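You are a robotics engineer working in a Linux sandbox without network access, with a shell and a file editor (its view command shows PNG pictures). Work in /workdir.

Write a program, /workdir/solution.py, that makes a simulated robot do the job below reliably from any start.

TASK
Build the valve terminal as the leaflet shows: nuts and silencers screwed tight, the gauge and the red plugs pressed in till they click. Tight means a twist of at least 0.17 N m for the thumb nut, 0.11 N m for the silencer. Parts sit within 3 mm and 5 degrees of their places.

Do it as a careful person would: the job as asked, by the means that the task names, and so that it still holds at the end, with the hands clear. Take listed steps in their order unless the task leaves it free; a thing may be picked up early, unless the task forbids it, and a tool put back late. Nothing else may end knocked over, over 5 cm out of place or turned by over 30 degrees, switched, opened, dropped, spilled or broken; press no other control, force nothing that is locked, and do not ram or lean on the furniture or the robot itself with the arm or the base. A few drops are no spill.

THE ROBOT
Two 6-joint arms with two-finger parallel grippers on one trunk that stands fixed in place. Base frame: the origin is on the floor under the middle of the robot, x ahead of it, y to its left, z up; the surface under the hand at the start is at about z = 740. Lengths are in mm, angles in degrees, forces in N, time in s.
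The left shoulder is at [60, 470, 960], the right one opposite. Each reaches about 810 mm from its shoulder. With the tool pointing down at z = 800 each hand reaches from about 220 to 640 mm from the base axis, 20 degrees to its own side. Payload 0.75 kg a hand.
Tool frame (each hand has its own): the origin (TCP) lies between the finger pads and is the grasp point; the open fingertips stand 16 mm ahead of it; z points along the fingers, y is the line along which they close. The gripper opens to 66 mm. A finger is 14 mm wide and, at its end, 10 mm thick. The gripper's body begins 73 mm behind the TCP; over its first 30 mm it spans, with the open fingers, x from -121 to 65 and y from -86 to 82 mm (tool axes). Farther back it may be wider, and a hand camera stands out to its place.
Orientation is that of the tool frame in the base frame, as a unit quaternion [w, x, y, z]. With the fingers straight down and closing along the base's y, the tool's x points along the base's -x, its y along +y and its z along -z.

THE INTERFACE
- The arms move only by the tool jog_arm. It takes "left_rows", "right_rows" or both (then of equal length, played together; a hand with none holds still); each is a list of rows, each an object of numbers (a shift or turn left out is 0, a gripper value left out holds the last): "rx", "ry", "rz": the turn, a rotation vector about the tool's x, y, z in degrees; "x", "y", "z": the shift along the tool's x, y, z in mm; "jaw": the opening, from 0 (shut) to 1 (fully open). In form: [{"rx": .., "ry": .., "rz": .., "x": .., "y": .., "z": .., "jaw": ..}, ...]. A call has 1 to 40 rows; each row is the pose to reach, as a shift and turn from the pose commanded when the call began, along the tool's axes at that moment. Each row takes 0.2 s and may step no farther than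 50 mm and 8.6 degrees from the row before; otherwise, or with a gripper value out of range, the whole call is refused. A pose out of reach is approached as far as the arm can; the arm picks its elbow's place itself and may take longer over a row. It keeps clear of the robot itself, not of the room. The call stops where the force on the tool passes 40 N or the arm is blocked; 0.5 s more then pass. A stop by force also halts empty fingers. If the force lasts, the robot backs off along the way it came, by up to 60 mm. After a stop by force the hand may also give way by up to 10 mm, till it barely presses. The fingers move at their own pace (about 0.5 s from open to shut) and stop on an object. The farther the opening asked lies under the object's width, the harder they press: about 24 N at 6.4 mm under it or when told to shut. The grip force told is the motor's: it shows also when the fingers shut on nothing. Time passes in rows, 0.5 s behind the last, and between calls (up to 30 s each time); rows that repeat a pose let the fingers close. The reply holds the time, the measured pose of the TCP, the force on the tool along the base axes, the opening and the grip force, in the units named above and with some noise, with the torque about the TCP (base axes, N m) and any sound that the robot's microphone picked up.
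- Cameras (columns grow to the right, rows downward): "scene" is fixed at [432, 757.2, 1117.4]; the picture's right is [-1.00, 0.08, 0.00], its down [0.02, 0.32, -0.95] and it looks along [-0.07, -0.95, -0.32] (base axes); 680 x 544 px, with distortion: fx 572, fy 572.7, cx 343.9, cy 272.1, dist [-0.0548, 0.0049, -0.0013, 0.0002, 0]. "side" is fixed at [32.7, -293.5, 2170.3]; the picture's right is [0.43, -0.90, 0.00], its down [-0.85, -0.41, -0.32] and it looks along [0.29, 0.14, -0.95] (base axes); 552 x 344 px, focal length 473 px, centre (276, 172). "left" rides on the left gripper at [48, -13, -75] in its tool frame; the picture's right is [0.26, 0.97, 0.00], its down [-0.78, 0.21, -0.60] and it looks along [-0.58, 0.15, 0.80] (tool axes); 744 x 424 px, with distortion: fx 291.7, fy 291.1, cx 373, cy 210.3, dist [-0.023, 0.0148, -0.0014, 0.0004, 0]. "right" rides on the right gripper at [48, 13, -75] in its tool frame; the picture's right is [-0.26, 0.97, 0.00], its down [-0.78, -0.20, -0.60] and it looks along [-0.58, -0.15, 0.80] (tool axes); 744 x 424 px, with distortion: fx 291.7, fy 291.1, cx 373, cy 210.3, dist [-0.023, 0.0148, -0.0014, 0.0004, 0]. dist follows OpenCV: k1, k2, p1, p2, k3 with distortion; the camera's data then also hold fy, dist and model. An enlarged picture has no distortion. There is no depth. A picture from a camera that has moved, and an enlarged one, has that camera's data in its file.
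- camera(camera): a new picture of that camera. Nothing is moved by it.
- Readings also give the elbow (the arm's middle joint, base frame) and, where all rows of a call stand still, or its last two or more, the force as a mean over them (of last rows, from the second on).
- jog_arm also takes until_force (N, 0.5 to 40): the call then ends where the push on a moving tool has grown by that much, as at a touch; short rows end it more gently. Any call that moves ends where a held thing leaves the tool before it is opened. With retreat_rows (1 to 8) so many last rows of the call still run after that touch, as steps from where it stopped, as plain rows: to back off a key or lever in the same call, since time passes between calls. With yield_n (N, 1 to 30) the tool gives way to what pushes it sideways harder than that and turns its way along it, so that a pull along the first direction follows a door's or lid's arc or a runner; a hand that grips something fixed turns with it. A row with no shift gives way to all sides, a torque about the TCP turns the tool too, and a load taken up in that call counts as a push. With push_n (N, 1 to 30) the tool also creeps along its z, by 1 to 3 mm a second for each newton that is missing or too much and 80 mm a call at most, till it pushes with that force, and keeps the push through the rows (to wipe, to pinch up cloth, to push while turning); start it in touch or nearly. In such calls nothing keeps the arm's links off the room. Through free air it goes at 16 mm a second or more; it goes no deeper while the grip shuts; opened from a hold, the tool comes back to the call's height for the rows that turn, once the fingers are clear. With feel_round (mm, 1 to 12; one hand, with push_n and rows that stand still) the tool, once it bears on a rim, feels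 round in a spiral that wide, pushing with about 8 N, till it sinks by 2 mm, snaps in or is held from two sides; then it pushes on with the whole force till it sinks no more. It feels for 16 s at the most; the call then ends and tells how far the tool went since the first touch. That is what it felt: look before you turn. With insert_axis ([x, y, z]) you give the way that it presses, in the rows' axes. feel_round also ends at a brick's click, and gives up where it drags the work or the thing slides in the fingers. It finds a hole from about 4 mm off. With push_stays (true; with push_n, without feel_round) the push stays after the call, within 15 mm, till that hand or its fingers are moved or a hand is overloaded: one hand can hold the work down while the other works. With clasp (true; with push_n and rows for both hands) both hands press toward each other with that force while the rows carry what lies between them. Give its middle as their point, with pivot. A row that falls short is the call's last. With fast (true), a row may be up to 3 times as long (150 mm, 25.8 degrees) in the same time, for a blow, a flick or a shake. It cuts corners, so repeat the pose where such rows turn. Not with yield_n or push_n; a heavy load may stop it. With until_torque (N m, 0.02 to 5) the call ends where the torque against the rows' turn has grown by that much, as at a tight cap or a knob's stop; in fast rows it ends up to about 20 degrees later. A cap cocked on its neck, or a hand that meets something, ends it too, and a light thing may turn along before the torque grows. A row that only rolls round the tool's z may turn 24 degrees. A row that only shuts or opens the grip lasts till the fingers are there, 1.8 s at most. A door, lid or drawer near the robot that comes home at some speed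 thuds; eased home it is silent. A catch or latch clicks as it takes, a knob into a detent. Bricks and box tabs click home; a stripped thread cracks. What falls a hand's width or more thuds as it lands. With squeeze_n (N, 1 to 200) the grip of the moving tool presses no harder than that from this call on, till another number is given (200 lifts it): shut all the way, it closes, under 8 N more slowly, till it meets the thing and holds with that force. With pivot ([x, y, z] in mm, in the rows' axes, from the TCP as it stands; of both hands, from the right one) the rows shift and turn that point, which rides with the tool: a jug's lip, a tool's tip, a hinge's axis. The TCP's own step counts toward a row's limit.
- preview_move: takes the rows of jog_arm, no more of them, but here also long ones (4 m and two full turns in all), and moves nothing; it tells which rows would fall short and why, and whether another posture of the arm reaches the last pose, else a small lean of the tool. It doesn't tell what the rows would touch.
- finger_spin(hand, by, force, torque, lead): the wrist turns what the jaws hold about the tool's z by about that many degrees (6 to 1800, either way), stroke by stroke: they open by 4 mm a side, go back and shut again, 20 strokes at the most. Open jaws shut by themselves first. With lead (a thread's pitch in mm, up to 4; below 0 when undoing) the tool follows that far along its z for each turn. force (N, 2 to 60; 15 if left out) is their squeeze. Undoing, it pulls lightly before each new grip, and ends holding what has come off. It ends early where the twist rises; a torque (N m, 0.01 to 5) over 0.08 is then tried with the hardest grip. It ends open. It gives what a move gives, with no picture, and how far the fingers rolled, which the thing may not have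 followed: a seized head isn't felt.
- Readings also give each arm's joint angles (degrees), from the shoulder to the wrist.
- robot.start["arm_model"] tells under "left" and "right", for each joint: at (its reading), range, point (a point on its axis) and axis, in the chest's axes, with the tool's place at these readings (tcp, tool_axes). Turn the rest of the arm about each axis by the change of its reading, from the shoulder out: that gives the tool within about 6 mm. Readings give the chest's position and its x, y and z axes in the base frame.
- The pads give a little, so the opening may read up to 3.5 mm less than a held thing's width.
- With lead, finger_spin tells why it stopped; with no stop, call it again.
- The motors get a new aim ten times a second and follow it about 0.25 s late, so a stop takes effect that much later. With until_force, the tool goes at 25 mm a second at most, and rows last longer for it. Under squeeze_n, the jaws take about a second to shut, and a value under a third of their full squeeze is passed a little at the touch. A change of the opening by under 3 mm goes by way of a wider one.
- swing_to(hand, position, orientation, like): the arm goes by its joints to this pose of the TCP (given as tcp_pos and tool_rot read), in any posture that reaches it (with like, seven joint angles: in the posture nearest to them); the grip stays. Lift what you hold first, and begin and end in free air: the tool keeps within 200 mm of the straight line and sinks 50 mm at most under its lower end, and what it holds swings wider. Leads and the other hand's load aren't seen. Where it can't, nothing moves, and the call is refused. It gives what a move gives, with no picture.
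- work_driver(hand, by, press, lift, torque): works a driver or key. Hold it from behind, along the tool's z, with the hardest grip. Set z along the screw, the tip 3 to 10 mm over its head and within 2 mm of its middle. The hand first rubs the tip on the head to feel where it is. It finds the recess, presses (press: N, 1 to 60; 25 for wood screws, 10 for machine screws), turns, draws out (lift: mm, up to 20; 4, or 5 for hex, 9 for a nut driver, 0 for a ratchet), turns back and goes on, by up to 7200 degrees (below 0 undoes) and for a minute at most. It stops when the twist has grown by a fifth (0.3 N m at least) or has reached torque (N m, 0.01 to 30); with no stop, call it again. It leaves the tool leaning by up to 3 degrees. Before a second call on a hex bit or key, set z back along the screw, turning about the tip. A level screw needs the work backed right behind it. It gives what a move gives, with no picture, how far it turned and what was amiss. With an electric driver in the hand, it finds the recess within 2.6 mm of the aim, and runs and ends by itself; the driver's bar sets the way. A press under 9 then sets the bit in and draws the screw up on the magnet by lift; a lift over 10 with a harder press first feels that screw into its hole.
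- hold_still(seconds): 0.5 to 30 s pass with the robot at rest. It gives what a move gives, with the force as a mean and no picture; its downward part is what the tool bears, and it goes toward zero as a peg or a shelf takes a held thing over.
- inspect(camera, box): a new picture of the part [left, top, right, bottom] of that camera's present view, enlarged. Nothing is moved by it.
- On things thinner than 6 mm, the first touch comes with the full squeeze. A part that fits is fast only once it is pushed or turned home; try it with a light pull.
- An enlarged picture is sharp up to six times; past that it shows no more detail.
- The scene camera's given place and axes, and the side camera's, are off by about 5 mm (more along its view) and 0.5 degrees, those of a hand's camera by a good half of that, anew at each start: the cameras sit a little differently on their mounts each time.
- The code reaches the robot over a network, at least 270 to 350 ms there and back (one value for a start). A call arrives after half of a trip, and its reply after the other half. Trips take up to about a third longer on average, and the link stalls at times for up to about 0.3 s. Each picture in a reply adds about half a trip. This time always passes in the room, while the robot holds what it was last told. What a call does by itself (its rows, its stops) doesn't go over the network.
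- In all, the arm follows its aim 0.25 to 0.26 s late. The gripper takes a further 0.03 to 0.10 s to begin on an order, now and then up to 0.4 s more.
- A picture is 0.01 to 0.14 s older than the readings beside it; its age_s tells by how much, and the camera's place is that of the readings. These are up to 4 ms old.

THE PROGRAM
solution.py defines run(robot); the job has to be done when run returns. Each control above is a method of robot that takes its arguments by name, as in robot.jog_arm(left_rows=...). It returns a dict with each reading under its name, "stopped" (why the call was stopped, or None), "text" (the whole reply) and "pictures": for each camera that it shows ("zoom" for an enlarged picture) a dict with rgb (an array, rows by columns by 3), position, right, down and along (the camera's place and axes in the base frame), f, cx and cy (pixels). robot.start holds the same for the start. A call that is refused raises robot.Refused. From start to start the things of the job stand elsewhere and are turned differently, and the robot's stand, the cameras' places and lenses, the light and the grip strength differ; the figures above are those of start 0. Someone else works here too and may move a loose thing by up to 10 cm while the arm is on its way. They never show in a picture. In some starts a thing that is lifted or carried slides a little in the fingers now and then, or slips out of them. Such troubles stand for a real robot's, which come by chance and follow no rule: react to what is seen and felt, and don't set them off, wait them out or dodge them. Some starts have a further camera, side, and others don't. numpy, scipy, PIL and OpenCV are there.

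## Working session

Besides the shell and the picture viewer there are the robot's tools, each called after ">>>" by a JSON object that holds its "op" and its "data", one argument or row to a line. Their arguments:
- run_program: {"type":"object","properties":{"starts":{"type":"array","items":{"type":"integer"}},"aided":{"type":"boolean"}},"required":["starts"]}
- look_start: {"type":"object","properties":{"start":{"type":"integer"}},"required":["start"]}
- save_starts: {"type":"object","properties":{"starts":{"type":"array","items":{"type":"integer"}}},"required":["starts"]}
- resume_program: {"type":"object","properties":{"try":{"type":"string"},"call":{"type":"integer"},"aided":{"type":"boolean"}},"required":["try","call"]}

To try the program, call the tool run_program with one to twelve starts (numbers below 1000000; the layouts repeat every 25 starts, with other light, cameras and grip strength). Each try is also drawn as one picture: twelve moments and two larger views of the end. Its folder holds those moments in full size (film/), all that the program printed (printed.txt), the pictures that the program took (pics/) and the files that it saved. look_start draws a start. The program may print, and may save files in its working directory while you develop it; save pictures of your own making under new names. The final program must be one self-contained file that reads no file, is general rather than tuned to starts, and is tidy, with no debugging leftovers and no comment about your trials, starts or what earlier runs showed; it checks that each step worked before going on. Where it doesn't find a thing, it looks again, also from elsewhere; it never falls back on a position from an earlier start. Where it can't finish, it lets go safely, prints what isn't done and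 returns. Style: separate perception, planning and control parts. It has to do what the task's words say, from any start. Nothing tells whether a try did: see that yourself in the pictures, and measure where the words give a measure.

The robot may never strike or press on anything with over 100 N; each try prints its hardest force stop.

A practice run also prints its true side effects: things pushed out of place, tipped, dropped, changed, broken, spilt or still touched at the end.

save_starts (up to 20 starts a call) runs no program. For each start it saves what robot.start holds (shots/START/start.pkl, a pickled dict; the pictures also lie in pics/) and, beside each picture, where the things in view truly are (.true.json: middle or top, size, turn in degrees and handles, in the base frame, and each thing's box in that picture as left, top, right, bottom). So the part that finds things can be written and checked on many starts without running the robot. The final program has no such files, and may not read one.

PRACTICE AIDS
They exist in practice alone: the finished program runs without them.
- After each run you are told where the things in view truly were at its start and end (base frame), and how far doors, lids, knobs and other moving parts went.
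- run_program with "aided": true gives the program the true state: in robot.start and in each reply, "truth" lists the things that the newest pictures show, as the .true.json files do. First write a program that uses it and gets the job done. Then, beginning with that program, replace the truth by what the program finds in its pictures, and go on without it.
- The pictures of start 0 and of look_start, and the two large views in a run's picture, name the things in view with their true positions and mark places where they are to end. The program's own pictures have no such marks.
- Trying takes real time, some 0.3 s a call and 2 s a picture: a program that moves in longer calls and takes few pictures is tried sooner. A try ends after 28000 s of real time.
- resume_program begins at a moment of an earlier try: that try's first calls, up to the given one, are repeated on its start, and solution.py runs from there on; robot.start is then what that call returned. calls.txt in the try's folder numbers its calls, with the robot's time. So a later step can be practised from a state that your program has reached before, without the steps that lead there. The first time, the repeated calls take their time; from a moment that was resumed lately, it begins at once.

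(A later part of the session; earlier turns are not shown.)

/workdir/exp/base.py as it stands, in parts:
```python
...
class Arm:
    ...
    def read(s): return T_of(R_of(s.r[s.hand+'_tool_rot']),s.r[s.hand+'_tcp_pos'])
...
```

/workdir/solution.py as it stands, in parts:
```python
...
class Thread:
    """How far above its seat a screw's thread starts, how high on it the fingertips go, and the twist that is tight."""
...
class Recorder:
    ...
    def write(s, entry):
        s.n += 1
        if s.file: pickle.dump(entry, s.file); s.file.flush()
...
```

```bash
cd /workdir; cat src/80_job.py
```

```text
# ======================================================================================
# The job
# ======================================================================================

class NoGrasp(Trouble):
    """No hand can get at a part."""


class Job:
    """`doubtful` are the seats to look at after a trouble, and `is_stale` tells that loose parts may have moved."""

    STATION_VIEWS = ((340, 20, 0), (240, 70, 10), (230, -30, -10), (230, 45, 30), (200, 110, 0),
                     (300, -10, 15), (280, 90, -10), (260, 0, -15), (320, 45, 10))
    TABLE_VIEWS = {"left": ((350, 150, 0, -20), (400, 150, 0, -10), (450, 300, -30, -20)),
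                   "right": ((250, 0, 0, -10), (400, -225, 60, -10), (400, -300, 0, -20), (400, -375, 60, -20),
                             (500, -375, 60, -20), (350, -525, 0, -20))}
    VIEW_CHANGES = ((0, 0, 0, 0), (-30, 40, -45, 12), (30, -40, 40, 8))
    SECOND_LOOKS = {VALVE_STEPS[-1]: VALVE_STEPS[:-1], PLUG_STEPS[-1]: [GAUGE_STEP, PLUG_STEPS[0]]}
    ATTEMPTS = 12

    def __init__(self, robot):
        self.world = World(Calibration(robot.start))
        self.hands = {name: Hand(robot, name, self.world) for name in HANDS}
        self.doubtful = []
        self.is_stale = True

    def _use(self, name):
        """That hand, once the other is out of its way."""
        for hand in self.hands.values():
            if hand.name != name:
                hand.park()
        return self.hands[name]

    def _use_nearer(self, point):
        return self._use(min(HANDS, key=lambda name: np.linalg.norm(self.hands[name].arm.linkage.shoulder - point)))

    def _use_for(self, step):
        return self._use_nearer((self.world.station @ step.seat)[:3, 3])

    def _calibrate(self):
        """Finds the station, and from several views of it learns where each hand truly is."""
        calibration = self.world.calibration
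        for hand in self.hands.values():
            hand.arm.swing(hand.arm.joints_for(Hand.PARKING[hand.name]))
        for name in HANDS[::-1]:
            hand = self._use(name)
            for view in self.STATION_VIEWS:
                target = apply(self.world.station, (-30 if calibration.sightings else -60, 0, 0))
                hand.move_to(view_pose(calibration, name, target, *view), FULL_OPENING)
                hand.eye.shoot()
                hand.eye.station()
                if calibration.knows(name) >= 5:
                    break
            if calibration.knows(name) < 3:
                raise Trouble(f"the {name} camera does not find the manifold")
        note("calibration", calibration.values.reshape(5, 6))

    def _survey(self, kind):
        """Looks the table over, and again from elsewhere while no part of that kind is found."""
        for change in self.VIEW_CHANGES:
            views = []
            for name, places in self.TABLE_VIEWS.items():
                hand = self._use(name)
                for x, y, yaw, tilt in np.add(places, change):
                    hand.move_to(hand_pose((x, y, 1010), yaw, tilt), FULL_OPENING)
                    views.append(hand.eye.shoot().view(self.world.fixtures()))
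            self.world.take_stock(views)
            note("stock", [(part.kind.name, *part.middle.round().tolist()) for part in self.world.loose])
            if self.world.loose_of(kind):
                self.is_stale = False
                return
        raise Trouble(f"no {kind.name} is to be seen")

    def _best_pick(self, plan):
        return plan.pick({name: hand.arm.tool for name, hand in self.hands.items()})

    def _settle_on_pick(self, plan):
        """Looks at the plan's part till it is clear how that lies; returns the best way to take it, or None."""
        part, pick, is_studied = plan.part, self._best_pick(plan), False
        for _ in range(4):
            if not is_studied and (pick is None or part.may_have_tumbled):
                plan.correct(self._use_nearer(part.middle).study(part))
                pick, is_studied = self._best_pick(plan), True
            if pick is None:
                break
            frame, is_convincing = self._use(pick.hand).look_at(part, pick)
            part.may_have_tumbled = not (is_convincing or is_studied)
            if frame is not None and not part.may_have_tumbled:
                note("seen", part.kind.name, pose_twist(inverse(part.frame) @ frame))
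                plan.correct(frame)
            before, pick = pick, self._best_pick(plan)
            if before.is_like(pick) and not part.may_have_tumbled:
                break
        return pick

    def _take(self, plan):
        """Picks the plan's part up; returns the hand that holds it."""
        part, pick = plan.part, self._settle_on_pick(plan)
        if pick is None:
            raise NoGrasp(f"the {part.kind.name} can't be grasped where it lies")
        note("pick", pick.hand, pick.cost, pose_twist(pick.grasp.tool), pick.grasp.width, pick.opening, pick.tool[:3, 3], pick.tool[:3, 2])
        hand = self._use(pick.hand)
        hand.pick_up(part, pick)
        return hand

    def _bring(self, plan):
        """Moves the plan's part to where the plan ends, by way of stops if need be."""
        for _ in range(Plan.MOST_STOPS + 2):
            hand = self._take(plan)
            frame, is_seat = plan.place(hand.name, hand.grasp)
            if frame is None:
                raise Trouble(f"there is no place for the {plan.kind.name} as it is held")
            if is_seat:
                self.doubtful = [plan.step] + ([] if BAR_STEP in self.world.seated else list(self.world.seated))
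                hand.install(plan.step, inverse(plan.station) @ frame)
                return self._check(plan.step, hand)
            hand.set_down(frame)
            if plan.step is None:
                return
        raise Trouble(f"the {plan.kind.name} does not come to its seat")

    def _fill(self, step):
        """Brings the handiest part into the step's seat; a neighbour that bars all grasps is first put aside."""
        world = self.world
        if not world.astray(step) and (self.is_stale or not world.loose_of(step.kind)):
            self._survey(step.kind)
        plans = [Plan(world, part, step) for part in world.astray(step) or world.loose_of(step.kind)]
        plan = min(plans, key=lambda plan: getattr(self._best_pick(plan), "cost", np.inf))
        try:
            self._bring(plan)
        except NoGrasp:
            neighbours = world.neighbours(plan.part)
            if not neighbours:
                raise
            obstacles = (other for other in neighbours if self._best_pick(Plan(world.lacking(other), plan.part, step)))
            self._bring(Plan(world, next(obstacles, neighbours[0]), None, away_from=plan.part.body))
            self._bring(Plan(world, plan.part, step))
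        note("DONE", step)

    def _check(self, step, hand=None):
        """Makes sure by a look that the step's part sits right."""
        (hand or self._use_for(step)).check_seat(step)
        if step not in self.world.seated:
            self.doubtful = [other for other in self.doubtful if other is not step]
            raise Trouble(f"{step} does not sit right")
        self.doubtful = []

    def _turn(self, step, work):
        """Does one piece of screwing on the step's part, lets go and looks at it; returns what the work does."""
        hand, self.doubtful = self._use_for(step), [step]
        result = work(Screwing(hand, step))
        hand.let_go(Strokes.ROOM)
        self._check(step, hand)
        return result

    def _tighten(self, step):
        world = self.world
        if step in world.turned_home:
            return
        is_tight = self._turn(step, Screwing.tighten)
        if world.seated[step] > 0:
            if step is NUT_STEPS[-1]:
                world.turned_home.discard(NUT_STEPS[0])
                world.fast.discard(NUT_STEPS[0])
                self._turn(NUT_STEPS[0], Screwing.loosen)
            raise Trouble(f"{step} has not come down to its seat")
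        world.turned_home.add(step)
        if is_tight:
            world.fast.add(step)
        note("TIGHT", step, is_tight)

    def _clamp(self):
        """Tightens the nuts only when both are nearly home, since one alone would lever the bar up."""
        first, second = NUT_STEPS
        if first not in self.world.turned_home:
            for _ in range(3):
                if self.world.seated[first] > Screwing.WAITING_HEIGHT + 0.5:
                    self._turn(first, Screwing.run_near)
            self._turn(second, Screwing.run_home_and_ease)
        self._tighten(first)
        self._tighten(second)

    def _complete(self, step):
        """Does what is left to do of the step."""
        if step not in self.world.seated:
            self._fill(step)
        if step is NUT_STEPS[-1]:
            self._clamp()
        elif step in SILENCER_STEPS:
            self._tighten(step)

    def _review(self):
        """After a trouble: empties the hands, and finds out what is in the seats that they have been at."""
        self.is_stale = True
        for hand in self.hands.values():
            hand.get_free()
        while self.doubtful:
            self._use_for(self.doubtful[0]).check_seat(self.doubtful[0])
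            del self.doubtful[0]

    def _advance_to(self, step):
        """Completes all steps up to this one, and looks again at those earlier ones that it may have upset."""
        for due in STEPS[:STEPS.index(step) + 1]:
            self._complete(due)
        for earlier in self.SECOND_LOOKS.get(step, ()):
            self._check(earlier)

    def _insist(self, what, work):
        """Does a piece of work, starting afresh after whatever goes wrong."""
        for attempt in range(self.ATTEMPTS):
            try:
                if attempt:
                    self._review()
                return work()
            except Exception as trouble:
                print(f"Trouble with {what}: {trouble}.")
                note("TROUBLE", what, trouble, "" if isinstance(trouble, Trouble) else traceback.format_exc())
        raise Trouble(f"{self.ATTEMPTS} attempts at {what} have failed")

    def build(self):
        self._insist("finding the manifold", self._calibrate)
        for step in STEPS:
            self._insist(step, functools.partial(self._advance_to, step))

    def finish(self):
        """Leaves the hands empty and clear, and tells what isn't done."""
        for hand in sorted(self.hands.values(), key=lambda hand: hand.part is None):
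            for _ in range(3):
                try:
                    hand.get_free()
                    hand.park()
                    break
                except Exception as trouble:
                    print(f"Trouble while clearing up: {trouble}.")
        for step in STEPS:
            if not self.world.is_done(step):
                print(f"Not done: {step}" + (" is in place but was not found fast." if step in self.world.seated else "."))
        if all(map(self.world.is_done, STEPS)):
            print("The valve terminal is built.")


def run(robot):
    job = Job(robot)
    try:
        job.build()
    except Trouble as trouble:
        print(f"Stopped: {trouble}.")
    job.finish()
```

View /workdir/runs/033_start305/film.png

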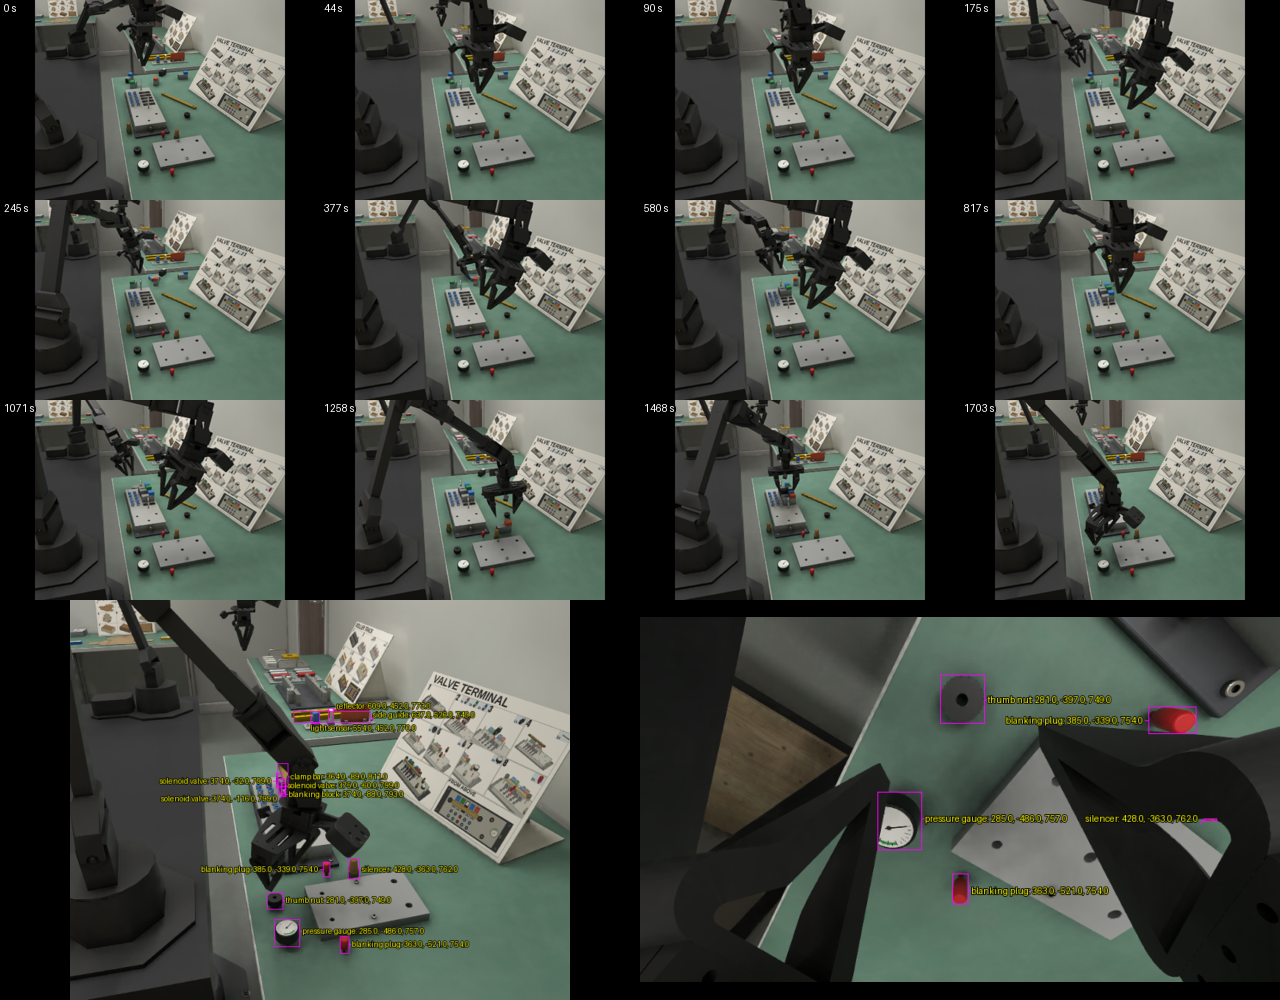

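```bash
cd /workdir; cat > tmp/replay.py <<'EOF'
import sys, resource, time
run_name = sys.argv[1]
src = open('/workdir/runs/%s/solution.py' % run_name).read() if len(sys.argv) < 3 else open(sys.argv[2]).read()
g = {'__name__': 'sol'}
exec(compile(src, 'sol', 'exec'), g)
g['REPLAY'] = (run_name, 10**9)
import threading
def watch():
    last = 0
    while True:
        time.sleep(0.5)
        m = resource.getrusage(resource.RUSAGE_SELF).ru_maxrss // 1024
        if m > last + 10:
            print('peak', m, 'MB at call', g['CLOCK'][0], 'cpu', round(time.process_time()), flush=True); last = m
threading.Thread(target=watch, daemon=True).start()
import inspect
print(inspect.signature(g['run']))
g['run'](None)
open('/workdir/tmp/replay_notes.txt', 'w').write(''.join(g['NOTES']))
print(''.join(g['NOTES'][-12:]))
EOF
tail -8 runs/033_start305/solution.py; timeout 560 ./py tmp/replay.py 033_start305 2>&1 | cut -c1-250
```

```text
    items = [t for t in TRUTH if t['name'] == names.get(kind, 'solenoid valve')]
    if frame is None: note('truth', tag, kind.name, 'unseen', [(t['centre'], t['yaw'], t['tilt']) for t in items][:3])
    elif items:
        middle = apply(frame, kind.shape.middle); t = min(items, key=lambda t: np.linalg.norm(middle - t['centre']))
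        note('truth', tag, eye.hand, kind.name, middle - t['centre'], 'yaw', wrap(heading(frame[:, 0]) - t['yaw'] - 90), 'tilt', angle_between(frame[:3, 2], Z), t['tilt'], t['centre'], t['yaw'])
job = run
def run(robot): dev_run(robot, job)
TIME_CAP[0] = 4000
(robot)
peak 120 MB at call 2 cpu 2
peak 152 MB at call 4 cpu 3
peak 174 MB at call 25 cpu 18
peak 232 MB at call 34 cpu 21
peak 258 MB at call 40 cpu 23
peak 288 MB at call 42 cpu 27
peak 338 MB at call 57 cpu 56
peak 412 MB at call 57 cpu 57
Trouble with the blue valve on place 1: the left arm did not get where it should (stopped in row 12 (left hand): the held thing left the tool; the commanded pose is now the measured one).
peak 443 MB at call 123 cpu 94
Trouble with the orange valve on place 5: the right arm did not get where it should (stopped in row 8 (right hand): the held thing left the tool; the commanded pose is now the measured one).
peak 480 MB at call 884 cpu 358
[884 1701] studied thumb nut 164.85 1747.27 0.83 [0.84, 0.89, 0.82, 0.86] 1.17
[884 1701] fit thumb nut 0.76 263 [-1.22 -1.87 -2.11 -6.48  6.6   0.05]
[884 1701] fit thumb nut 0.92 262 [-0.77 -1.41 -3.04 -4.84  4.08  0.32]
[884 1701] fit thumb nut 0.79 260 [-0.3  -1.6  -4.32  0.02  0.08  0.  ]
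[884 1701] fit thumb nut 0.71 266 [-0.12 -1.19 -3.4   0.18 -0.59  0.12]
[884 1701] studied thumb nut 165.56 1743.03 0.83 [0.76, 0.92, 0.79, 0.71] 1.12
[884 1701] fit thumb nut 0.61 308 [0.58 0.61 0.4  0.67 0.02 0.63]
[884 1701] fit thumb nut 0.67 311 [ 0.73  0.64  0.52 -1.42  0.05 -0.51]
[884 1701] fit thumb nut 0.54 300 [-1.11  0.28 -0.48 -0.63  0.19  0.23]
[884 1701] fit thumb nut 0.53 308 [-1.31  0.03  0.81  0.25  4.01  0.23]
[884 1701] studied thumb nut 52.46 1739.86 0.8 [0.61, 0.67, 0.54, 0.53] 0.99
[885 1701] CPU 367.85
```

```bash
cd /workdir; cat src/35_detect.py src/37_search.py
```

```text
# ======================================================================================
# Perception: finding loose things in wide pictures
# ======================================================================================

PALETTE = np.array([MAT, ALUMINIUM, GREY, DARK, BLACK, WHITE, BLUE, GREEN, ORANGE, RED, BRASS, OLIVE, BRONZE], float)
SHADES = np.array([(0.62, 1.45), (0.25, 1.3), (0.28, 1.3), (0.25, 1.7), (0.2, 2.0), (0.4, 1.2)] + 7 * [(0.33, 1.3)])
WORST_MISFIT = 90
UNKNOWN = -1


def palette_indices(colours):
    return np.linalg.norm(np.asarray(colours, float)[..., None, :] - PALETTE, axis=-1).argmin(-1)


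def colour_misfits(rgb):
    """How badly each colour of the palette explains each pixel, in any shade that the light may give it."""
    rgb = cv2.GaussianBlur(rgb.astype(np.float32), (0, 0), 0.6)
    power = np.sum(rgb ** 2, 2)
    misfits = []
    for colour, shades in zip(PALETTE.astype(np.float32), SHADES.astype(np.float32)):
        along, strength = rgb @ colour, colour @ colour
        shade = np.clip(along / strength, *shades)
        doubt = 3 + 0.017 * np.sqrt(power) + 0.17 * shade * max(0, np.linalg.norm(colour - colour.mean()) - 20)
        misfits.append(np.clip(10 * (power - 2 * shade * along + shade ** 2 * strength) / doubt ** 2, 0, WORST_MISFIT))
    return np.array(misfits).astype(np.uint8)


class View:
    """A wide picture, with what each pixel should show of the things that are known so far."""

    def __init__(self, picture, camera):
        self.picture, self.camera, self.eye = picture, camera, camera[:3, 3]
        self.misfits = colour_misfits(picture.rgb)
        self.depth = np.full(picture.rgb.shape[:2], np.inf, np.float32)
        self.expected = np.full(picture.rgb.shape[:2], UNKNOWN, np.int8)
        self._background = None

    def add(self, body, colours_known=True):
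        seen = Body(body.shape, inverse(self.camera) @ body.frame)
        corners, size = apply(seen.frame, body.shape.corners), self.picture.size
        outline = self.picture.project(corners) if corners[:, 2].min() > 1 else np.array([0 * size, size])
        (left, top), (right, bottom) = (np.clip([outline.min(0), outline.max(0) + 2], 0, size) // 2).astype(int)
        if right <= left or bottom <= top or corners[:, 2].max() < 1:
            return
        hits = cast_rays([seen], self.picture.rays(2 * grid(range(top, bottom), range(left, right))[:, ::-1] + 0.5))
        colours = palette_indices(body.shape.colours)[hits.solid] if colours_known else np.full(len(hits.solid), UNKNOWN)
        depth, colours = (values.reshape(bottom - top, -1).repeat(2, 0).repeat(2, 1) for values in (hits.depth, colours))
        window = np.s_[2 * top:2 * bottom, 2 * left:2 * right]
        nearer = depth < self.depth[window]
        self.depth[window][nearer], self.expected[window][nearer] = depth[nearer], colours[nearer]
        self._background = None

    @property
    def background(self):
        """How badly the known things explain each pixel; below zero where nothing can be told."""
        if self._background is None:
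            self._background = np.full(self.expected.shape, WORST_MISFIT, np.int16)
            for index in np.unique(self.expected):
                reach = 11 if index == UNKNOWN else 5
                near = cv2.dilate((self.expected == index).astype(np.uint8), np.ones((reach, reach), np.uint8)) > 0
                self._background[near] = np.minimum(self._background[near],
                                                    -1 if index == UNKNOWN else self.misfits[index][near])
            self._background[[0, -1]] = self._background[:, [0, -1]] = -1
        return self._background

    def gains(self, x, y, z, colours):
        """For points in the camera's frame: how much better these colours would explain them, and which of them show."""
        picture = self.picture
        scale = np.float32(picture.f) / np.maximum(z, 1)
        u, v = (np.clip(values * scale + np.float32(centre + 0.5), 0, size - 1).astype(np.int32)
                for values, centre, size in zip((x, y), picture.centre, picture.size))
        pixel = v * picture.size[0] + u
        shown = (z < self.depth.take(pixel) + 6) & (self.background.take(pixel) >= 0)
        return (self.background.take(pixel) - self.misfits.take(pixel + colours * self.depth.size)) * shown, shown

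    def shows(self, points):
        return self.gains(*apply(inverse(self.camera), points).T, 0)[1]

    def evidence(self, points, colours, shifts):
        """For each shift: how much better points of these colours would explain the picture, and how many show."""
        rotation = self.camera[:3, :3]
        gain, shown = self.gains(*(((points - self.eye) @ rotation).T[:, None].astype(np.float32)
                                   + (shifts @ rotation).T[..., None].astype(np.float32)), colours)
        return gain.sum(-1) / WORST_MISFIT, shown.sum(-1)

    def blobs(self, shape):
        """Directions from the eye toward the patches in this shape's colour that nothing known explains."""
        mask = self.misfits[palette_indices(shape.colours[0])] < 0.35 * WORST_MISFIT
        mask &= self.background > 0.6 * WORST_MISFIT
        _, _, stats, middles = cv2.connectedComponentsWithStats(mask.astype(np.uint8))
        u, v = middles[1:].round().astype(int).T
        area = stats[1:, 4] * (np.minimum(self.depth[v, u], 600) / self.picture.f) ** 2
        chosen = (area > 45) & (area < 2500 + 8 * shape.radius ** 2) & (stats[1:, 4] > 14)
        return self.picture.rays(middles[1:][chosen]) @ self.camera[:3, :3].T


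@functools.cache
def surface_points(shape, direction, step):
    """Points of the shape that show along a direction, `step` mm apart across it, and their colours."""
    along = unit(np.array(direction))
    across = turn_between(Z, along)[:, :2].T
    reach = 1.1 * np.abs((shape.corners - shape.middle) @ across.T).max(0)
    rays = 400 * along + grid(span(reach[0], step), span(reach[1], step)) @ across
    eye = shape.middle - 400 * along
    depth, solid, _ = shape.cast(eye, rays)
    hit = solid >= 0
    return eye + rays[hit] * depth[hit, None], palette_indices(shape.colours)[solid[hit]]


@dataclass
class Match:
    """A pose of a thing; `score` is the area (mm²) of the pictures that it explains, `quality` the share."""
    frame: np.ndarray
    score: float
    quality: float


def best_match(views, shape, frames, shifts, step):
    """The best of these poses of the shape, each tried at all of the level shifts."""
    best = Match(frames[0], -np.inf, 0.0)
    for frame in frames:
        gain, shown, whole = np.zeros(len(shifts)), np.zeros(len(shifts)), 1
        for view in views:
            direction = np.round(5 * unit(shape.middle - (view.eye - frame[:3, 3]) @ frame[:3, :3]))
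            points, colours = surface_points(shape, tuple(direction), step)
            more = view.evidence(apply(frame, points), colours, shifts)
            gain, shown, whole = gain + more[0], shown + more[1], max(whole, len(points))
        index = gain.argmax()
        if gain[index] * step ** 2 > best.score:
            best = Match(moved(frame, shifts[index]), gain[index] * step ** 2, gain[index] / max(shown[index], whole))
    return best


def refined(views, shape, match, yaws, reach, step):
    """The best pose near a match."""
    middle = apply(match.frame, shape.middle)
    frames = [pose(middle) @ yawed(yaw) @ moved(match.frame, -middle) for yaw in yaws]
    return best_match(views, shape, frames, grid(span(reach, reach / 3), span(reach, reach / 3), [0]), step)


def clearest(views, point, count):
    """The views that show the most round this point, from the nearest."""
    around = point + grid(span(16, 8), span(16, 8), [0])
    merits = np.array([view.shows(around).mean() ** 2 / np.linalg.norm(point - view.eye) for view in views])
    return [views[index] for index in np.argsort(-merits)[:count] if merits[index] > 0]


def match_at_rest(views, kind, rest, eye, ray, level):
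    """The best pose of a part that rests that way on the level, with its first solid on the ray."""
    shape, on_end = kind.shape, kind.is_round and abs(rest[2, 2]) > 0.9
    turn_step, step = (6, 3.0) if kind is BAR else (20, max(1.8, shape.radius / 11))
    frames = [yawed(yaw) @ rest for yaw in ([0] if on_end else range(0, 180 if kind is BAR else 360, turn_step))]
    keys = [apply(frame, shape.centres[0]) for frame in frames]
    frames = [moved(frame, eye + ray * (level + key[2] - eye[2]) / ray[2] - key) for frame, key in zip(frames, keys)]
    match = best_match(views, shape, frames, grid(span(8, 4), span(8, 4), [0]), step)
    for scale in (1.0, 0.5):
        if kind is BAR:
            match = best_match(views, shape, [match.frame], np.outer(span(90, 5), match.frame[:3, 1]), step)
        match = refined(views, shape, match, [0] if on_end else scale * span(turn_step / 2, turn_step / 4), 5 * scale, step)
    return match


def match_at_blob(views, kind, eye, ray, level):
    """The pose at rest on that level in which a part of this kind best explains a patch of its colour.

    Standing upright is favoured, and tried again where another rest does better."""
    matches = []
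    views = clearest(views, eye + ray * (level + 15 - eye[2]) / ray[2], 3)
    for rest in kind.rests():
        matches.append(match_at_rest(views, kind, rest, eye, ray, level))
        if matches[-1].quality > (0.72 if kind.is_round else 0.5):
            break
    best = max(matches, key=lambda match: match.score)
    if best is matches[0]:
        return best
    again = match_at_rest(views, kind, kind.rests()[0], apply(best.frame, kind.shape.centres[0]), -Z, level)
    standing = max(matches[0], again, key=lambda match: match.score)
    return standing if 1.25 * standing.score > best.score else best


def still_shows(views, shape, frame):
    """Whether the views show the shape in that pose, within a few mm."""
    views = clearest(views, apply(frame, shape.middle), 3)
    return refined(views, shape, Match(frame, 0, 0), [0], 6, 2.0).quality > 0.45


def find_parts(views, kind, count, levels_under, mirages):
    """Poses of at most `count` parts of this kind, which then count as known in the views.

    `levels_under(eye, ray)` gives the heights of the faces on which a thing seen that way may rest.
    `mirages` are places where a closer look has shown no such part; what seems to lie there is taken last."""
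    def trust(match):
        middle = apply(match.frame, kind.shape.middle)
        return match.quality * 0.2 ** sum(np.linalg.norm(middle - mirage) < 20 for mirage in mirages)

    blobs = [(view.eye, ray) for view in views for ray in view.blobs(kind.shape) if ray[2] < -0.1]
    blobs.sort(key=lambda blob: unit(blob[1])[2])
    matches, tried = [], []
    for eye, ray in blobs:
        if sum(trust(match) > 0.55 for match in matches) >= 2 * count:
            break
        if any(np.linalg.norm(np.cross(unit(ray), point - eye)) < reach for point, reach in tried):
            continue
        for level in levels_under(eye, ray):
            match = match_at_blob(views, kind, eye, ray, level)
            tried.append((eye + ray * (level + 15 - eye[2]) / ray[2], 8))
            if match.quality > 0.3:
                matches.append(match)
            if match.quality > 0.5:
                tried.append((apply(match.frame, kind.shape.centres[0]), kind.shape.radii[0] * 0.8))
    found = []
    while matches and len(found) < count:
        match = matches.pop(int(np.argmax([match.score * trust(match) for match in matches])))
        middle = apply(match.frame, kind.shape.middle)
        again = best_match(clearest(views, middle, 5), kind.shape, [match.frame], np.zeros((1, 3)), 2.0)
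        note('match', kind.name, middle, match.frame[2, :3], heading(match.frame[:, 0]), match.score, match.quality, again.quality)
        if again.quality > 0.3:
            found.append(match.frame)
            for view in views:
                view.add(Body(kind.shape, match.frame))
    return found


def bar_slide(picture, frame, others):
    """How far a bar whose long edges fit must slide along itself to cover the brass that the picture shows."""
    half = int(BAR.shape.corners[:, 1].max())
    seen = apply(frame, grid((-5.5, 5.5), span(half + 70, 1), [10]))
    pixels = picture.project(seen)
    shown = picture.shows(pixels, 2) & (seen[:, 2] > 15) & (cast_rays(others, picture.rays(pixels)).depth > seen[:, 2] - 8)
    bright, reddish, bluish = picture.colours_at(pixels[None], 1)[0].T
    is_brass = (bluish < -0.22 * bright) & (np.abs(reddish - 0.15 * bright) < 0.25 * bright)
    votes = (shown * np.where(is_brass, 1, -1)).reshape(2, -1).sum(0)
    slides = span(70, 1)
    return slides[np.argmax(np.convolve(votes, np.ones(2 * half + 1), "valid") - 0.3 * np.abs(slides))]


def find_leaflet(views, station):
    """The leaflet's pose; it stands somewhere behind the manifold and faces the robot."""
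    behind = station @ pose((370, -60, -MANIFOLD_HEIGHT))
    match = best_match(views, LEAFLET, [behind @ yawed(yaw) for yaw in span(36, 9)],
                       grid(span(140, 20), span(300, 30), [0]), 25)
    for scale in (1.0, 0.5, 0.2):
        match = refined(views, LEAFLET, match, scale * span(6, 2), 24 * scale, 12)
    note('leaflet', match.frame[:3, 3], heading(match.frame[:, 0]), match.quality)
    return match.frame if match.quality > 0.15 else None


# ======================================================================================
# Perception: how a part lies that may have tumbled any way
# ======================================================================================

DIRECTIONS = spiral(500)


@functools.cache
def looks_of(shape, count):
    """For each of the directions about so many points that show, their colours and the area of each."""
    step = 2 * np.sqrt(np.mean([len(surface_points(shape, tuple(along), 2.0)[0]) for along in spiral(12)]) / count)
    looks = [np.c_[surface_points(shape, tuple(along), step)] for along in DIRECTIONS]
    table = np.zeros((len(looks), max(map(len, looks)), 5), np.float32)
    for row, look in zip(table, looks):
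        row[:len(look), :4], row[:len(look), 4] = look, step ** 2
    return table[..., :3].copy(), table[..., 3].astype(np.int32), table[..., 4].copy()


def areas_explained(views, shape, frames, count):
    """The area of the views that the shape explains in each pose, judged by so many points, and the area that shows."""
    points, colours, areas = looks_of(shape, count)
    totals = np.zeros((2, len(frames)))
    for view in views:
        seen = (inverse(view.camera) @ frames).astype(np.float32)
        side = np.argmax((apply(seen, shape.middle[None]) @ seen[:, :3, :3])[:, 0] @ DIRECTIONS.T, axis=1)
        placed = seen[:, :3, :3] @ np.swapaxes(points[side], 1, 2) + seen[:, :3, 3:]
        totals += np.sum(view.gains(*np.swapaxes(placed, 0, 1), colours[side]) * areas[side], axis=2)
    return totals[0] / WORST_MISFIT, totals[1]


class PoseSearch:
    """Tries many poses of a part round a guess, and shakes the best ones less and less for as long as they improve."""

    ROUNDS = ((5.0, 16, 50), (4.0, 16, 50), (3.0, 24, 150), (2.2, 24, 150), (1.6, 40, 150), (1.2, 60, 400), (0.7, 60, 400))

    def __init__(self, views, kind, guess):
        self.views, self.kind, self.shape, self.guess = views, kind, kind.shape, guess
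        self.random = np.random.default_rng(0)

    def _scores(self, frames, count):
        sunk = TABLE_TOP - 1 - self.shape.lowest(frames)
        return areas_explained(self.views, self.shape, frames, count)[0] * np.clip(1 - 0.03 * sunk, 0, 1)

    def _scattered(self, rotations):
        """Poses with these rotations round the guess, most of them on its level and some higher up."""
        count, shape = len(rotations), self.shape
        middles = apply(self.guess, shape.middle) + self.random.normal(0, 10, (count, 3))
        frames = pose(middles, rotations) @ pose(-shape.middle)
        heights = (self.random.random(count) < 0.3) * self.random.exponential(8, count)
        return raised(frames, shape.lowest(self.guess) - shape.lowest(frames) + heights)

    def _shaken(self, frames, size, axes):
        """The poses shifted, and turned about these axes, by about that many mm."""
        shifts, turns = self.random.normal(0, size, (2, len(frames), 3))
        rotations = Rotation.from_rotvec(turns * axes / min(self.shape.radius, 60)).as_matrix() @ frames[:, :3, :3]
        return pose(apply(frames, self.shape.middle[None])[:, 0] + 0.6 * shifts, rotations) @ pose(-self.shape.middle)

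    def _best_apart(self, frames, scores, count):
        """The best poses that are all turned differently."""
        frames = frames[np.argsort(-scores)]
        axes = unit(frames[:, :3, 2 * self.kind.is_round:3].reshape(len(frames), -1))
        is_left, chosen = np.ones(len(frames), bool), []
        while is_left.any() and len(chosen) < count:
            chosen.append(is_left.argmax())
            is_left &= axes @ axes[chosen[-1]] < (0.985 if count > 12 else 0.95)
        return frames[chosen]

    def _climb(self, frames, axes, count):
        """So many good poses that grow out of these."""
        scores = self._scores(frames, self.ROUNDS[0][2])
        for size, tries, points in self.ROUNDS:
            frames = self._best_apart(frames, scores, int(count * (1 + 2 * size ** 2)))
            frames = np.r_[frames, self._shaken(np.tile(frames, (tries, 1, 1)), size, axes)].reshape(tries + 1, -1, 4, 4)
            scores = self._scores(frames.reshape(-1, 4, 4), points).reshape(tries + 1, -1)
            frames, scores = frames[scores.argmax(0), np.arange(frames.shape[1])], scores.max(0)
        return self._best_apart(frames, scores, count)

    def matches(self):
        """The poses that the views leave open: the best ones of each rest, and of a part that is propped up anyhow."""
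        found = [self._climb(self._scattered(about(Z, self.random.uniform(0, 360, 1500)) @ rest[:3, :3]), Z, 2)
                 for rest in self.kind.rests()]
        anyhow = np.r_[self._scattered(Rotation.random(6000, self.random).as_matrix()), np.concatenate(found),
                       self._shaken(np.tile(self.guess, (2000, 1, 1)), 8, 1)]
        frames = np.concatenate(found + [self._climb(anyhow, 1, 4)])
        scores, shown = areas_explained(self.views, self.shape, frames, 400)
        return [Match(frame, score, score / max(area, 1)) for frame, score, area in zip(frames, scores, shown)
                if score > max(0.85 * scores.max(), 0)]
```

```bash
cd /workdir; cat src/50_plan.py
```

```text
# ======================================================================================
# Planning: clear ways for the hands
# ======================================================================================

FINGER_POINTS = skin(FINGER_ENDS + finger_solids(0), 8)
HOUSING_POINTS = np.concatenate([lattice(box, 22) for box in HOUSING] + [lattice(WRIST, 46)])


def finger_points(opening):
    return FINGER_POINTS + np.outer(np.sign(FINGER_POINTS[:, 1]), Y) * opening / 2


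class Terrain:
    """Maps of how high things stand, seen from above, with their outlines widened by three margins."""

    TIGHT, NEAR, WIDE = 1.0, 6.0, 13.0
    NARROW_MISS = 5.0
    CORNER, SIZE = np.array([100, -900]), np.array([950, 1500])

    def __init__(self, bodies):
        pieces = [apply(body.frame, np.r_[solid.bottom, solid.top])
                  for body in bodies + [Body(DECK, np.eye(4))] for solid in body.shape.solids if not solid.painted]
        self.maps = {margin: np.full(self.SIZE[::-1], TABLE_TOP, np.float32)
                     for margin in (self.TIGHT, self.NEAR, self.WIDE)}
        for corners in sorted(pieces, key=lambda corners: corners[:, 2].max()):
            outline = cv2.convexHull(np.round(corners[:, :2] - self.CORNER).astype(np.int32))
            for margin, heights in self.maps.items():
                cv2.fillConvexPoly(heights, outline, corners[:, 2].max())
                cv2.polylines(heights, [outline], True, corners[:, 2].max(), int(2 * margin))

    def height(self, points, margin):
        x, y = (np.clip(points[..., axis] + (0.5 - self.CORNER[axis]), 0, self.SIZE[axis] - 1).astype(int)
                for axis in (0, 1))
        return self.maps[margin][y, x]

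    def gap(self, points, margin):
        """How high above the terrain the lowest point of each set stays."""
        return np.min(points[..., 2] - self.height(points, margin), axis=-1)

    def lift(self, points):
        """How far each set of points must rise to pass over all that is known, and over any part that has been moved."""
        return 24 - np.minimum(self.gap(points, self.WIDE), points[..., 2].min(-1) - TABLE_TOP - 36)

    def crowding(self, tools, opening, give=0.0):
        """A cost for each pose of a hand that comes down from above; infinite where it would touch something."""
        housing = apply(tools, HOUSING_POINTS)
        costs = np.where(self.gap(housing, self.NEAR) > 3 - give,
                         self.NARROW_MISS * (self.gap(housing, self.WIDE) < 6 - give), np.inf)
        chosen = np.isfinite(costs)
        fingers = apply(tools[chosen], finger_points(opening))
        costs[chosen] += np.where(self.gap(fingers, self.TIGHT) > -give,
                                  np.clip((2.5 - self.gap(fingers, self.NEAR)) / 6, 0, 1), np.inf)
        return costs

    def brushing(self, tools, opening):
        """A cost for each pose in which the fingers come near enough to things to topple them by a slight error."""
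        fingers = apply(tools, finger_points(opening)[::3])
        return (self.gap(fingers, self.WIDE) < -3) + 3.0 * (self.gap(fingers, self.NEAR) < -3)

    def free_rolls(self, tool, opening, most):
        """The first and last of the longest run of rolls, up to `most` either way, in which the hand touches nothing."""
        rolls = span(most, 3)
        is_free = self.crowding(tool @ yawed(rolls), opening) < self.NARROW_MISS
        runs = [run[free] for run, free in zip(*(np.split(values, np.nonzero(~is_free)[0]) for values in (rolls, is_free)))]
        longest = max(runs, key=len)
        return (longest[0], longest[-1]) if len(longest) else (0.0, 0.0)


def route(terrain, linkage, start, goal, points):
    """Poses of the tool from one set of joint angles to another, lifted so that `points` of it stay clear."""
    count = int(np.abs((goal - start) * [2, 2, 2, 1, 1, 0.7]).max() / 5) + 2
    tools = np.array([linkage.forward(joints) for joints in np.linspace(start, goal, count)])
    floor = uniform_filter1d(maximum_filter1d(tools[:, 2, 3] + terrain.lift(apply(tools, points)), 9), 7)
    return raised(tools, np.maximum(floor - tools[:, 2, 3], 0))


def within_reach(calibration, hand, tool, pivot, leans, elbow):
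    """The pose, leaned about the pivot toward the shoulder by the first of these angles that bends the elbow so far."""
    sideways = unit(np.cross(pivot - calibration.linkages[hand].shoulder, Z))
    tools = pose(pivot) @ turned(sideways, leans) @ moved(tool, -pivot)
    return next((tool for tool in tools if calibration.joints_for(hand, tool)[2] > elbow), tools[-1])


def view_pose(calibration, hand, target, distance, yaw, tilt):
    """A pose of the hand in which its camera sees the target above the fingers."""
    tool = hand_pose((0, 0, 0), yaw if hand == "right" else -yaw, tilt)
    tool = moved(tool, target - apply(tool @ calibration.mount(hand), distance * unit(np.array([0, -0.4, 1]))))
    return within_reach(calibration, hand, tool, target, np.arange(0, 45, 5), 35)


# ======================================================================================
# Planning: grasps, and where to set a part down when no one grasp brings it to its seat
# ======================================================================================

@dataclass
class Grasp:
    """The tool's pose in a part's frame, and the part's width between the fingers."""
    tool: np.ndarray
    width: float

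    @property
    def is_upright(self):
        return self.tool[2, 2] < -np.cos(np.radians(5))


@dataclass
class Pick:
    """How to take a part: the hand, its pose and its opening on the way down, and how the part will sit in it."""
    hand: str
    tool: np.ndarray
    opening: float
    grasp: Grasp
    cost: float
    is_askew: bool

    def is_like(self, other):
        return other is not None and self.hand == other.hand and angle_between(self.tool[:3, 0], other.tool[:3, 0]) < 35


@functools.cache
def grasps_of(kind):
    """All grasps that keep the part off the housing: the tool's poses, the widths, and a cost that favours a deep hold."""
    tools, widths, costs = [], [], []
    for pinch in kind.pinches:
        closing = pose(rotation=turn_between(Y, pinch.axis))
        across = kind.is_round and pinch.axis[2] == 0
        flips = yawed(np.arange(0, 360, 15)) @ closing if across else closing @ yawed([0, 180])
        extra = np.hypot(*pinch.point[:2]) / 10 + 2 * (kind.is_round and not across)
        for overlap, cost in ((10.0, 0.0), (5.5, 0.2), (3.6, 0.45), (1.7, 0.9), (0.2, 1.6)):
            leans = turned(Y, np.arange(0, 360, 7.5)) @ pose((0, 0, overlap - FINGERTIP))
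            more = (pose(pinch.point) @ flips[:, None] @ leans).reshape(-1, 4, 4)
            tools.append(more)
            widths += [pinch.width] * len(more)
            costs += [cost + extra] * len(more)
    tools, outline = np.concatenate(tools), skin(kind.shape.solids, 12)
    in_tool = apply(np.linalg.inv(tools), outline)
    is_clear = ~np.any([np.all((in_tool > box.bottom[0] - 8) & (in_tool < box.top[2] + 8), axis=2).any(1)
                        for box in HOUSING], axis=0)
    return tools[is_clear], np.array(widths)[is_clear], np.array(costs)[is_clear]


def strain(joints, tools):
    """A cost for each posture: a stretched arm and a slanting hand are less exact."""
    _, shoulder, elbow, forearm, pitch, roll = np.abs(np.moveaxis(joints, -1, 0))
    slant = np.degrees(np.arccos(np.clip(-tools[..., 2, 2], -1, 1)))
    cost = (np.maximum(75 - elbow, 0) / 30) ** 2 + (slant / 45) ** 2 + (forearm / 90) ** 2 + (roll / 330) ** 2
    cost += np.maximum(shoulder - 64, 0) ** 2 / 10
    possible = (shoulder < 69.2) & (elbow > 26) & (elbow < 155) & (forearm < 90) & (abs(pitch - 66) < 50) & (roll < 160)
    return np.where(possible, cost, np.inf)


class Plan:
    """The cheapest chain of picks and placings that brings a loose part to its step's seat.

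    `places` are the poses in which the part may be let go, the seats first, and `to_go` is what it costs from there.
    Without a step, any free place will do that lies away from the body `away_from`.
    `sunk` is how far below the mat the part seems to lie, by the error of the hand that has looked at it."""

    MOST_STOPS = 5
    MOST_SLANT = 58.0
    STOP_COST = 2.5
    SEAT_WEIGHT = 3.0
    SLANTED_SCREW_COST = 0.9
    FAILURE_COST = 2.0
    PICK_ROOM, SEAT_ROOM = 16.0, 8.0

    def __init__(self, world, part, step, away_from=None):
        self.part, self.step, self.kind, self.away_from = part, step, part.kind, away_from
        self.calibration, self.station, self.failed_picks = world.calibration, world.station, world.failed_picks
        self.terrain = Terrain(world.bodies(without=part))
        self.others = Terrain([other.body for other in world.loose if other is not part])
        self.grasps, self.widths, self.grasp_costs = grasps_of(self.kind)
        self.sunk = 0.0
        self._link_places()

    def correct(self, frame):
        """Takes note of the pose in which the part is seen; one that has tipped further needs other kinds of stop."""
        has_tipped = frame[2, 2] < self.part.frame[2, 2] - 0.1
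        self.sunk = max(0.0, TABLE_TOP - self.kind.shape.lowest(frame))
        self.part.frame = raised(frame, self.sunk)
        if has_tipped:
            self._link_places()

    def _link_places(self):
        seats, step = np.zeros((0, 4, 4)), self.step
        if step is not None:
            seats = self.station @ step.seat @ yawed(np.arange(0, 360, self.kind.alike or 15))
        self.seats = len(seats)
        self.places = np.concatenate([seats, self._stops(self.station)])
        self.to_go = np.where((np.arange(len(self.places)) < self.seats) | (step is None), 0.0, np.inf)
        costs = self._place_costs(self.grasps, self.widths) + self.grasp_costs / 2
        for _ in range(self.MOST_STOPS + 1):
            self.onward = np.min(costs + self.to_go[:, None], axis=1)
            self.to_go = np.minimum(self.to_go, self.STOP_COST + np.min(costs + self.onward[:, None], axis=(0, 2)))

    def _stops(self, station):
        """Free poses on the mat, at spots that are handy for the left hand, for the right one and for both.

        A part that has to be stood up also gets spots with room for a slanting hand."""
        spots = apply(station, grid(np.arange(MAT_X[0] + 45, 300, 15), np.arange(-520, MAT_Y[1] - 60, 15),
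                                    [-MANIFOLD_HEIGHT]))
        room = np.concatenate([circle(radius, 0) for radius in np.arange(5, min(self.kind.shape.radius, 25) + 18, 10)])
        spots = spots[self.terrain.gap(spots[:, None] + room, Terrain.WIDE) > -2]
        if self.away_from is not None:
            outline = apply(self.away_from.frame, skin(self.away_from.shape.solids, 25))
            spots = spots[np.linalg.norm((spots[:, None] - outline)[..., :2], axis=2).min(1) > 90]
        left, right = (np.linalg.norm((spots - linkage.shoulder)[:, :2], axis=1)
                       for linkage in self.calibration.linkages.values())
        detour = np.linalg.norm(spots - station[:3, 3], axis=1) / 4
        rankings = [np.abs(left - 430) + detour, np.abs(right - 430) + detour, np.maximum(left, right)]
        if not self.part.is_upright:
            around = np.concatenate([circle(radius, 0) for radius in (40, 70, 100, 130)])
            clutter = np.mean(self.terrain.height(spots[:, None] + around, Terrain.WIDE) > TABLE_TOP + 8, axis=1)
            rankings += [np.abs(reach - 480) + 1000 * clutter for reach in (left, right)]
        rests = [rest for rest in self.kind.rests() if rest[2, 2] > self.part.frame[2, 2] - 0.45]
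        frames = (yawed(np.arange(0, 360, 30))[:, None] @ rests).reshape(-1, 4, 4)
        outline, stops = skin(self.kind.shape.solids, 12), []
        for awkwardness in rankings:
            taken = []
            for spot in spots[np.argsort(awkwardness)]:
                if all(np.linalg.norm(spot - other) > 55 for other in taken):
                    points = apply(moved(frames, spot), outline)
                    on_mat = apply(inverse(station), points)[..., 0].min(1) > MAT_X[0] - 0.25 * self.kind.shape.radius
                    free = on_mat & (self.terrain.height(points, Terrain.WIDE).max(1) < spot[2] + 2)
                    stops += list(moved(frames[free], spot))
                    taken += [spot] * int(free.any())
                    if len(taken) == 2:
                        break
        return np.reshape(stops, (-1, 4, 4))

    def _costs(self, frames, grasps, openings, slant, skew, give=0.0, approach=0.0):
        """Costs by hand, frame and grasp of the hand coming there from `approach` above.

        It may slant by so much, and the line along which it closes may be off level by `skew`."""
        costs = np.full((len(HANDS), len(frames), len(grasps)), np.inf)
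        upright = frames[:, 2, :3] @ grasps[:, :3, 2].T < -np.cos(np.radians(slant))
        skews = np.degrees(np.abs(frames[:, 2, :3] @ grasps[:, :3, 1].T))
        for opening in np.unique(openings):
            frame, grasp = np.nonzero(upright & (skews < skew) & (openings == opening))
            tools = frames[frame] @ grasps[grasp]
            strains = np.max([[strain(self.calibration.joints_for(hand, raised(tools, height)), tools) for hand in HANDS]
                              for height in {0.0, approach}], axis=0)
            reached, opening = np.nonzero(np.isfinite(strains).any(0))[0], min(opening, FULL_OPENING)
            for chosen in np.array_split(reached, len(reached) // 1000 + 1):
                strains[:, chosen] += (self.terrain.crowding(tools[chosen], opening, give)
                                       + self.others.brushing(tools[chosen], opening))
            costs[:, frame, grasp] = strains + (skews[frame, grasp] / 15) ** 2
        return costs

    def _place_costs(self, grasps, widths, give=0.0):
        step, skew = self.step, 7.5 + 6 * give
        stops = self._costs(self.places[self.seats:], grasps, widths + self.PICK_ROOM, self.MOST_SLANT, skew, give)
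        if step is None:
            return stops
        seats = self._costs(self.places[:self.seats], grasps, widths + self.SEAT_ROOM, step.slant + 2 * give, skew,
                            give, step.entry + 25)
        if step.thread:
            seats += self.SLANTED_SCREW_COST * np.array([not Grasp(tool, 0).is_upright for tool in grasps])
        return np.concatenate([seats * self.SEAT_WEIGHT, stops], axis=1)

    def _poses_when_held(self):
        """Where the part may be once the fingers have shut, each with the least opening and a cost.

        A round part on its head is the same at any turn. A part that can't well be taken as it lies is taken off
        centre or askew: the closing fingers shift and turn it, and rake in one that stands out of reach."""
        frame, is_upright = self.part.frame, self.part.is_upright
        for yaw in range(0, 360, 15) if self.kind.is_round and frame[2, 2] < -0.9 else (0,):
            yield frame @ yawed(yaw), 0.0, 0.0
        if self.kind.is_round and abs(frame[2, 2]) > 0.9:
            return
        for size, way in itertools.product(() if is_upright else (3.5, 6.5), circle(1, 0, corners=16)):
            yield moved(frame, size * way), 0.0, 2.0 + size / 2
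        middle, outline, narrow = self.part.middle, skin(self.kind.shape.solids, 12), self.kind.pinches[0]
        sizes, rakes = ((0, 10, 20, 30, 40), (0, 1, -1)) if is_upright else (range(5, 55, 5), (0,))
        for size, side, rake in itertools.product(sizes, (1, -1), rakes):
            sine, cosine = np.sin(np.radians(size)), np.cos(np.radians(size))
            needed = (narrow.width + (36 if is_upright else 14) * sine) / cosine + 10
            shift = rake * (FULL_OPENING - needed) / 2 * about(Z, side * size) @ frame[:3, :3] @ narrow.axis
            sweep = pose(middle + np.linspace(0 * Z, shift, 12)) @ yawed(np.linspace(0, side * size, 12)) @ moved(frame, -middle)
            margin = Terrain.NEAR if is_upright else Terrain.TIGHT
            if needed < FULL_OPENING and self.terrain.gap(apply(sweep[3:], outline), margin).min() > -3:
                cost = 1.5 + size / 10 + abs(rake) / 2 if is_upright else 4 + (size / 10) ** 2
                yield sweep[-1], FULL_OPENING if is_upright else needed + 4, cost

    def pick(self, hands_now):
        """The best way to take the part, or None. `hands_now` gives the pose in which each hand is."""
        best = None
        for frame, opening, cost in self._poses_when_held():
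            if best is not None and best.cost < cost + 3:
                continue
            openings = np.clip(self.widths + self.PICK_ROOM, opening, FULL_OPENING)
            costs = self._costs(frame[None], self.grasps, openings, self.MOST_SLANT, 20)[:, 0]
            costs += cost + self.onward + self.grasp_costs / 2
            if opening:
                costs[:, self.widths != self.widths[0]] = np.inf
            tools = raised(frame, -self.sunk) @ self.grasps
            shift = apply(frame, self.kind.shape.middle) - self.part.middle
            costs += np.sum(np.cross(tools[:, :3, 1], shift) ** 2, axis=1) / 6
            costs += np.radians([turns_from(hands_now[hand], tools) for hand in HANDS]) / 8
            for failed in self.failed_picks:
                is_near = np.linalg.norm(tools[:, :3, 3] - failed[:3, 3], axis=1) < 25
                costs += self.FAILURE_COST * (is_near & (turns_from(failed, tools) < 20))
            index, grasp = np.unravel_index(costs.argmin(), costs.shape)
            if costs[index, grasp] < (np.inf if best is None else best.cost):
                best = Pick(HANDS[index], tools[grasp], openings[grasp], Grasp(self.grasps[grasp], self.widths[grasp]),
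                            costs[index, grasp], is_askew=bool(opening))
        return best

    def place(self, hand, grasp):
        """Where to bring the part as it is held now, and whether that is its seat; None when nowhere will do."""
        costs = self._place_costs(grasp.tool[None], np.array([grasp.width]), give=1.5)[HANDS.index(hand), :, 0]
        index = np.argmin(costs + np.minimum(self.to_go, 100))
        return (self.places[index], index < self.seats) if np.isfinite(costs[index]) else (None, False)

    def anywhere(self, hand, grasp):
        """A pose low over a free spot for a part that is held in a way in which it can't be stood up."""
        tools = hand_pose(self.places[self.seats:, :3, 3])
        points = np.r_[apply(inverse(grasp.tool), skin(self.kind.shape.solids, 12)), finger_points(grasp.width)]
        rise = -self.terrain.gap(apply(tools, points), Terrain.NEAR)
        tools = raised(tools, rise)
        costs = np.minimum(strain(self.calibration.joints_for(hand, tools), tools), 100) + rise
        return tools[costs.argmin()] @ inverse(grasp.tool)


@dataclass
class Strokes:
    """How a hand screws a part: its pose when the part is home and the wrist unrolled, and its free range of roll."""
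    tool: np.ndarray
    opening: float
    first: float
    last: float

    ROOM, MOST_ROLL = 14.0, 162.0

    @classmethod
    def plan(cls, world, hand, step):
        calibration = world.calibration
        tips = apply(world.station @ step.seat, (0, 0, step.thread.hold))
        tool = within_reach(calibration, hand, hand_pose(tips + FINGERTIP * Z), tips + 4 * Z, np.arange(6), 47)
        tool = tool @ yawed(-calibration.joints_for(hand, tool)[5] * calibration.linkages[hand].sense[5])
        opening, terrain = step.kind.pinches[0].width + cls.ROOM, Terrain(world.bodies(without=step))
        runs = [terrain.free_rolls(raised(tool, -spare), opening + 2.5 * spare, cls.MOST_ROLL) for spare in (2, 1, 0, -2)]
        return cls(tool, opening, *next((run for run in runs if run[1] - run[0] > 60), (-45.0, 45.0)))
```

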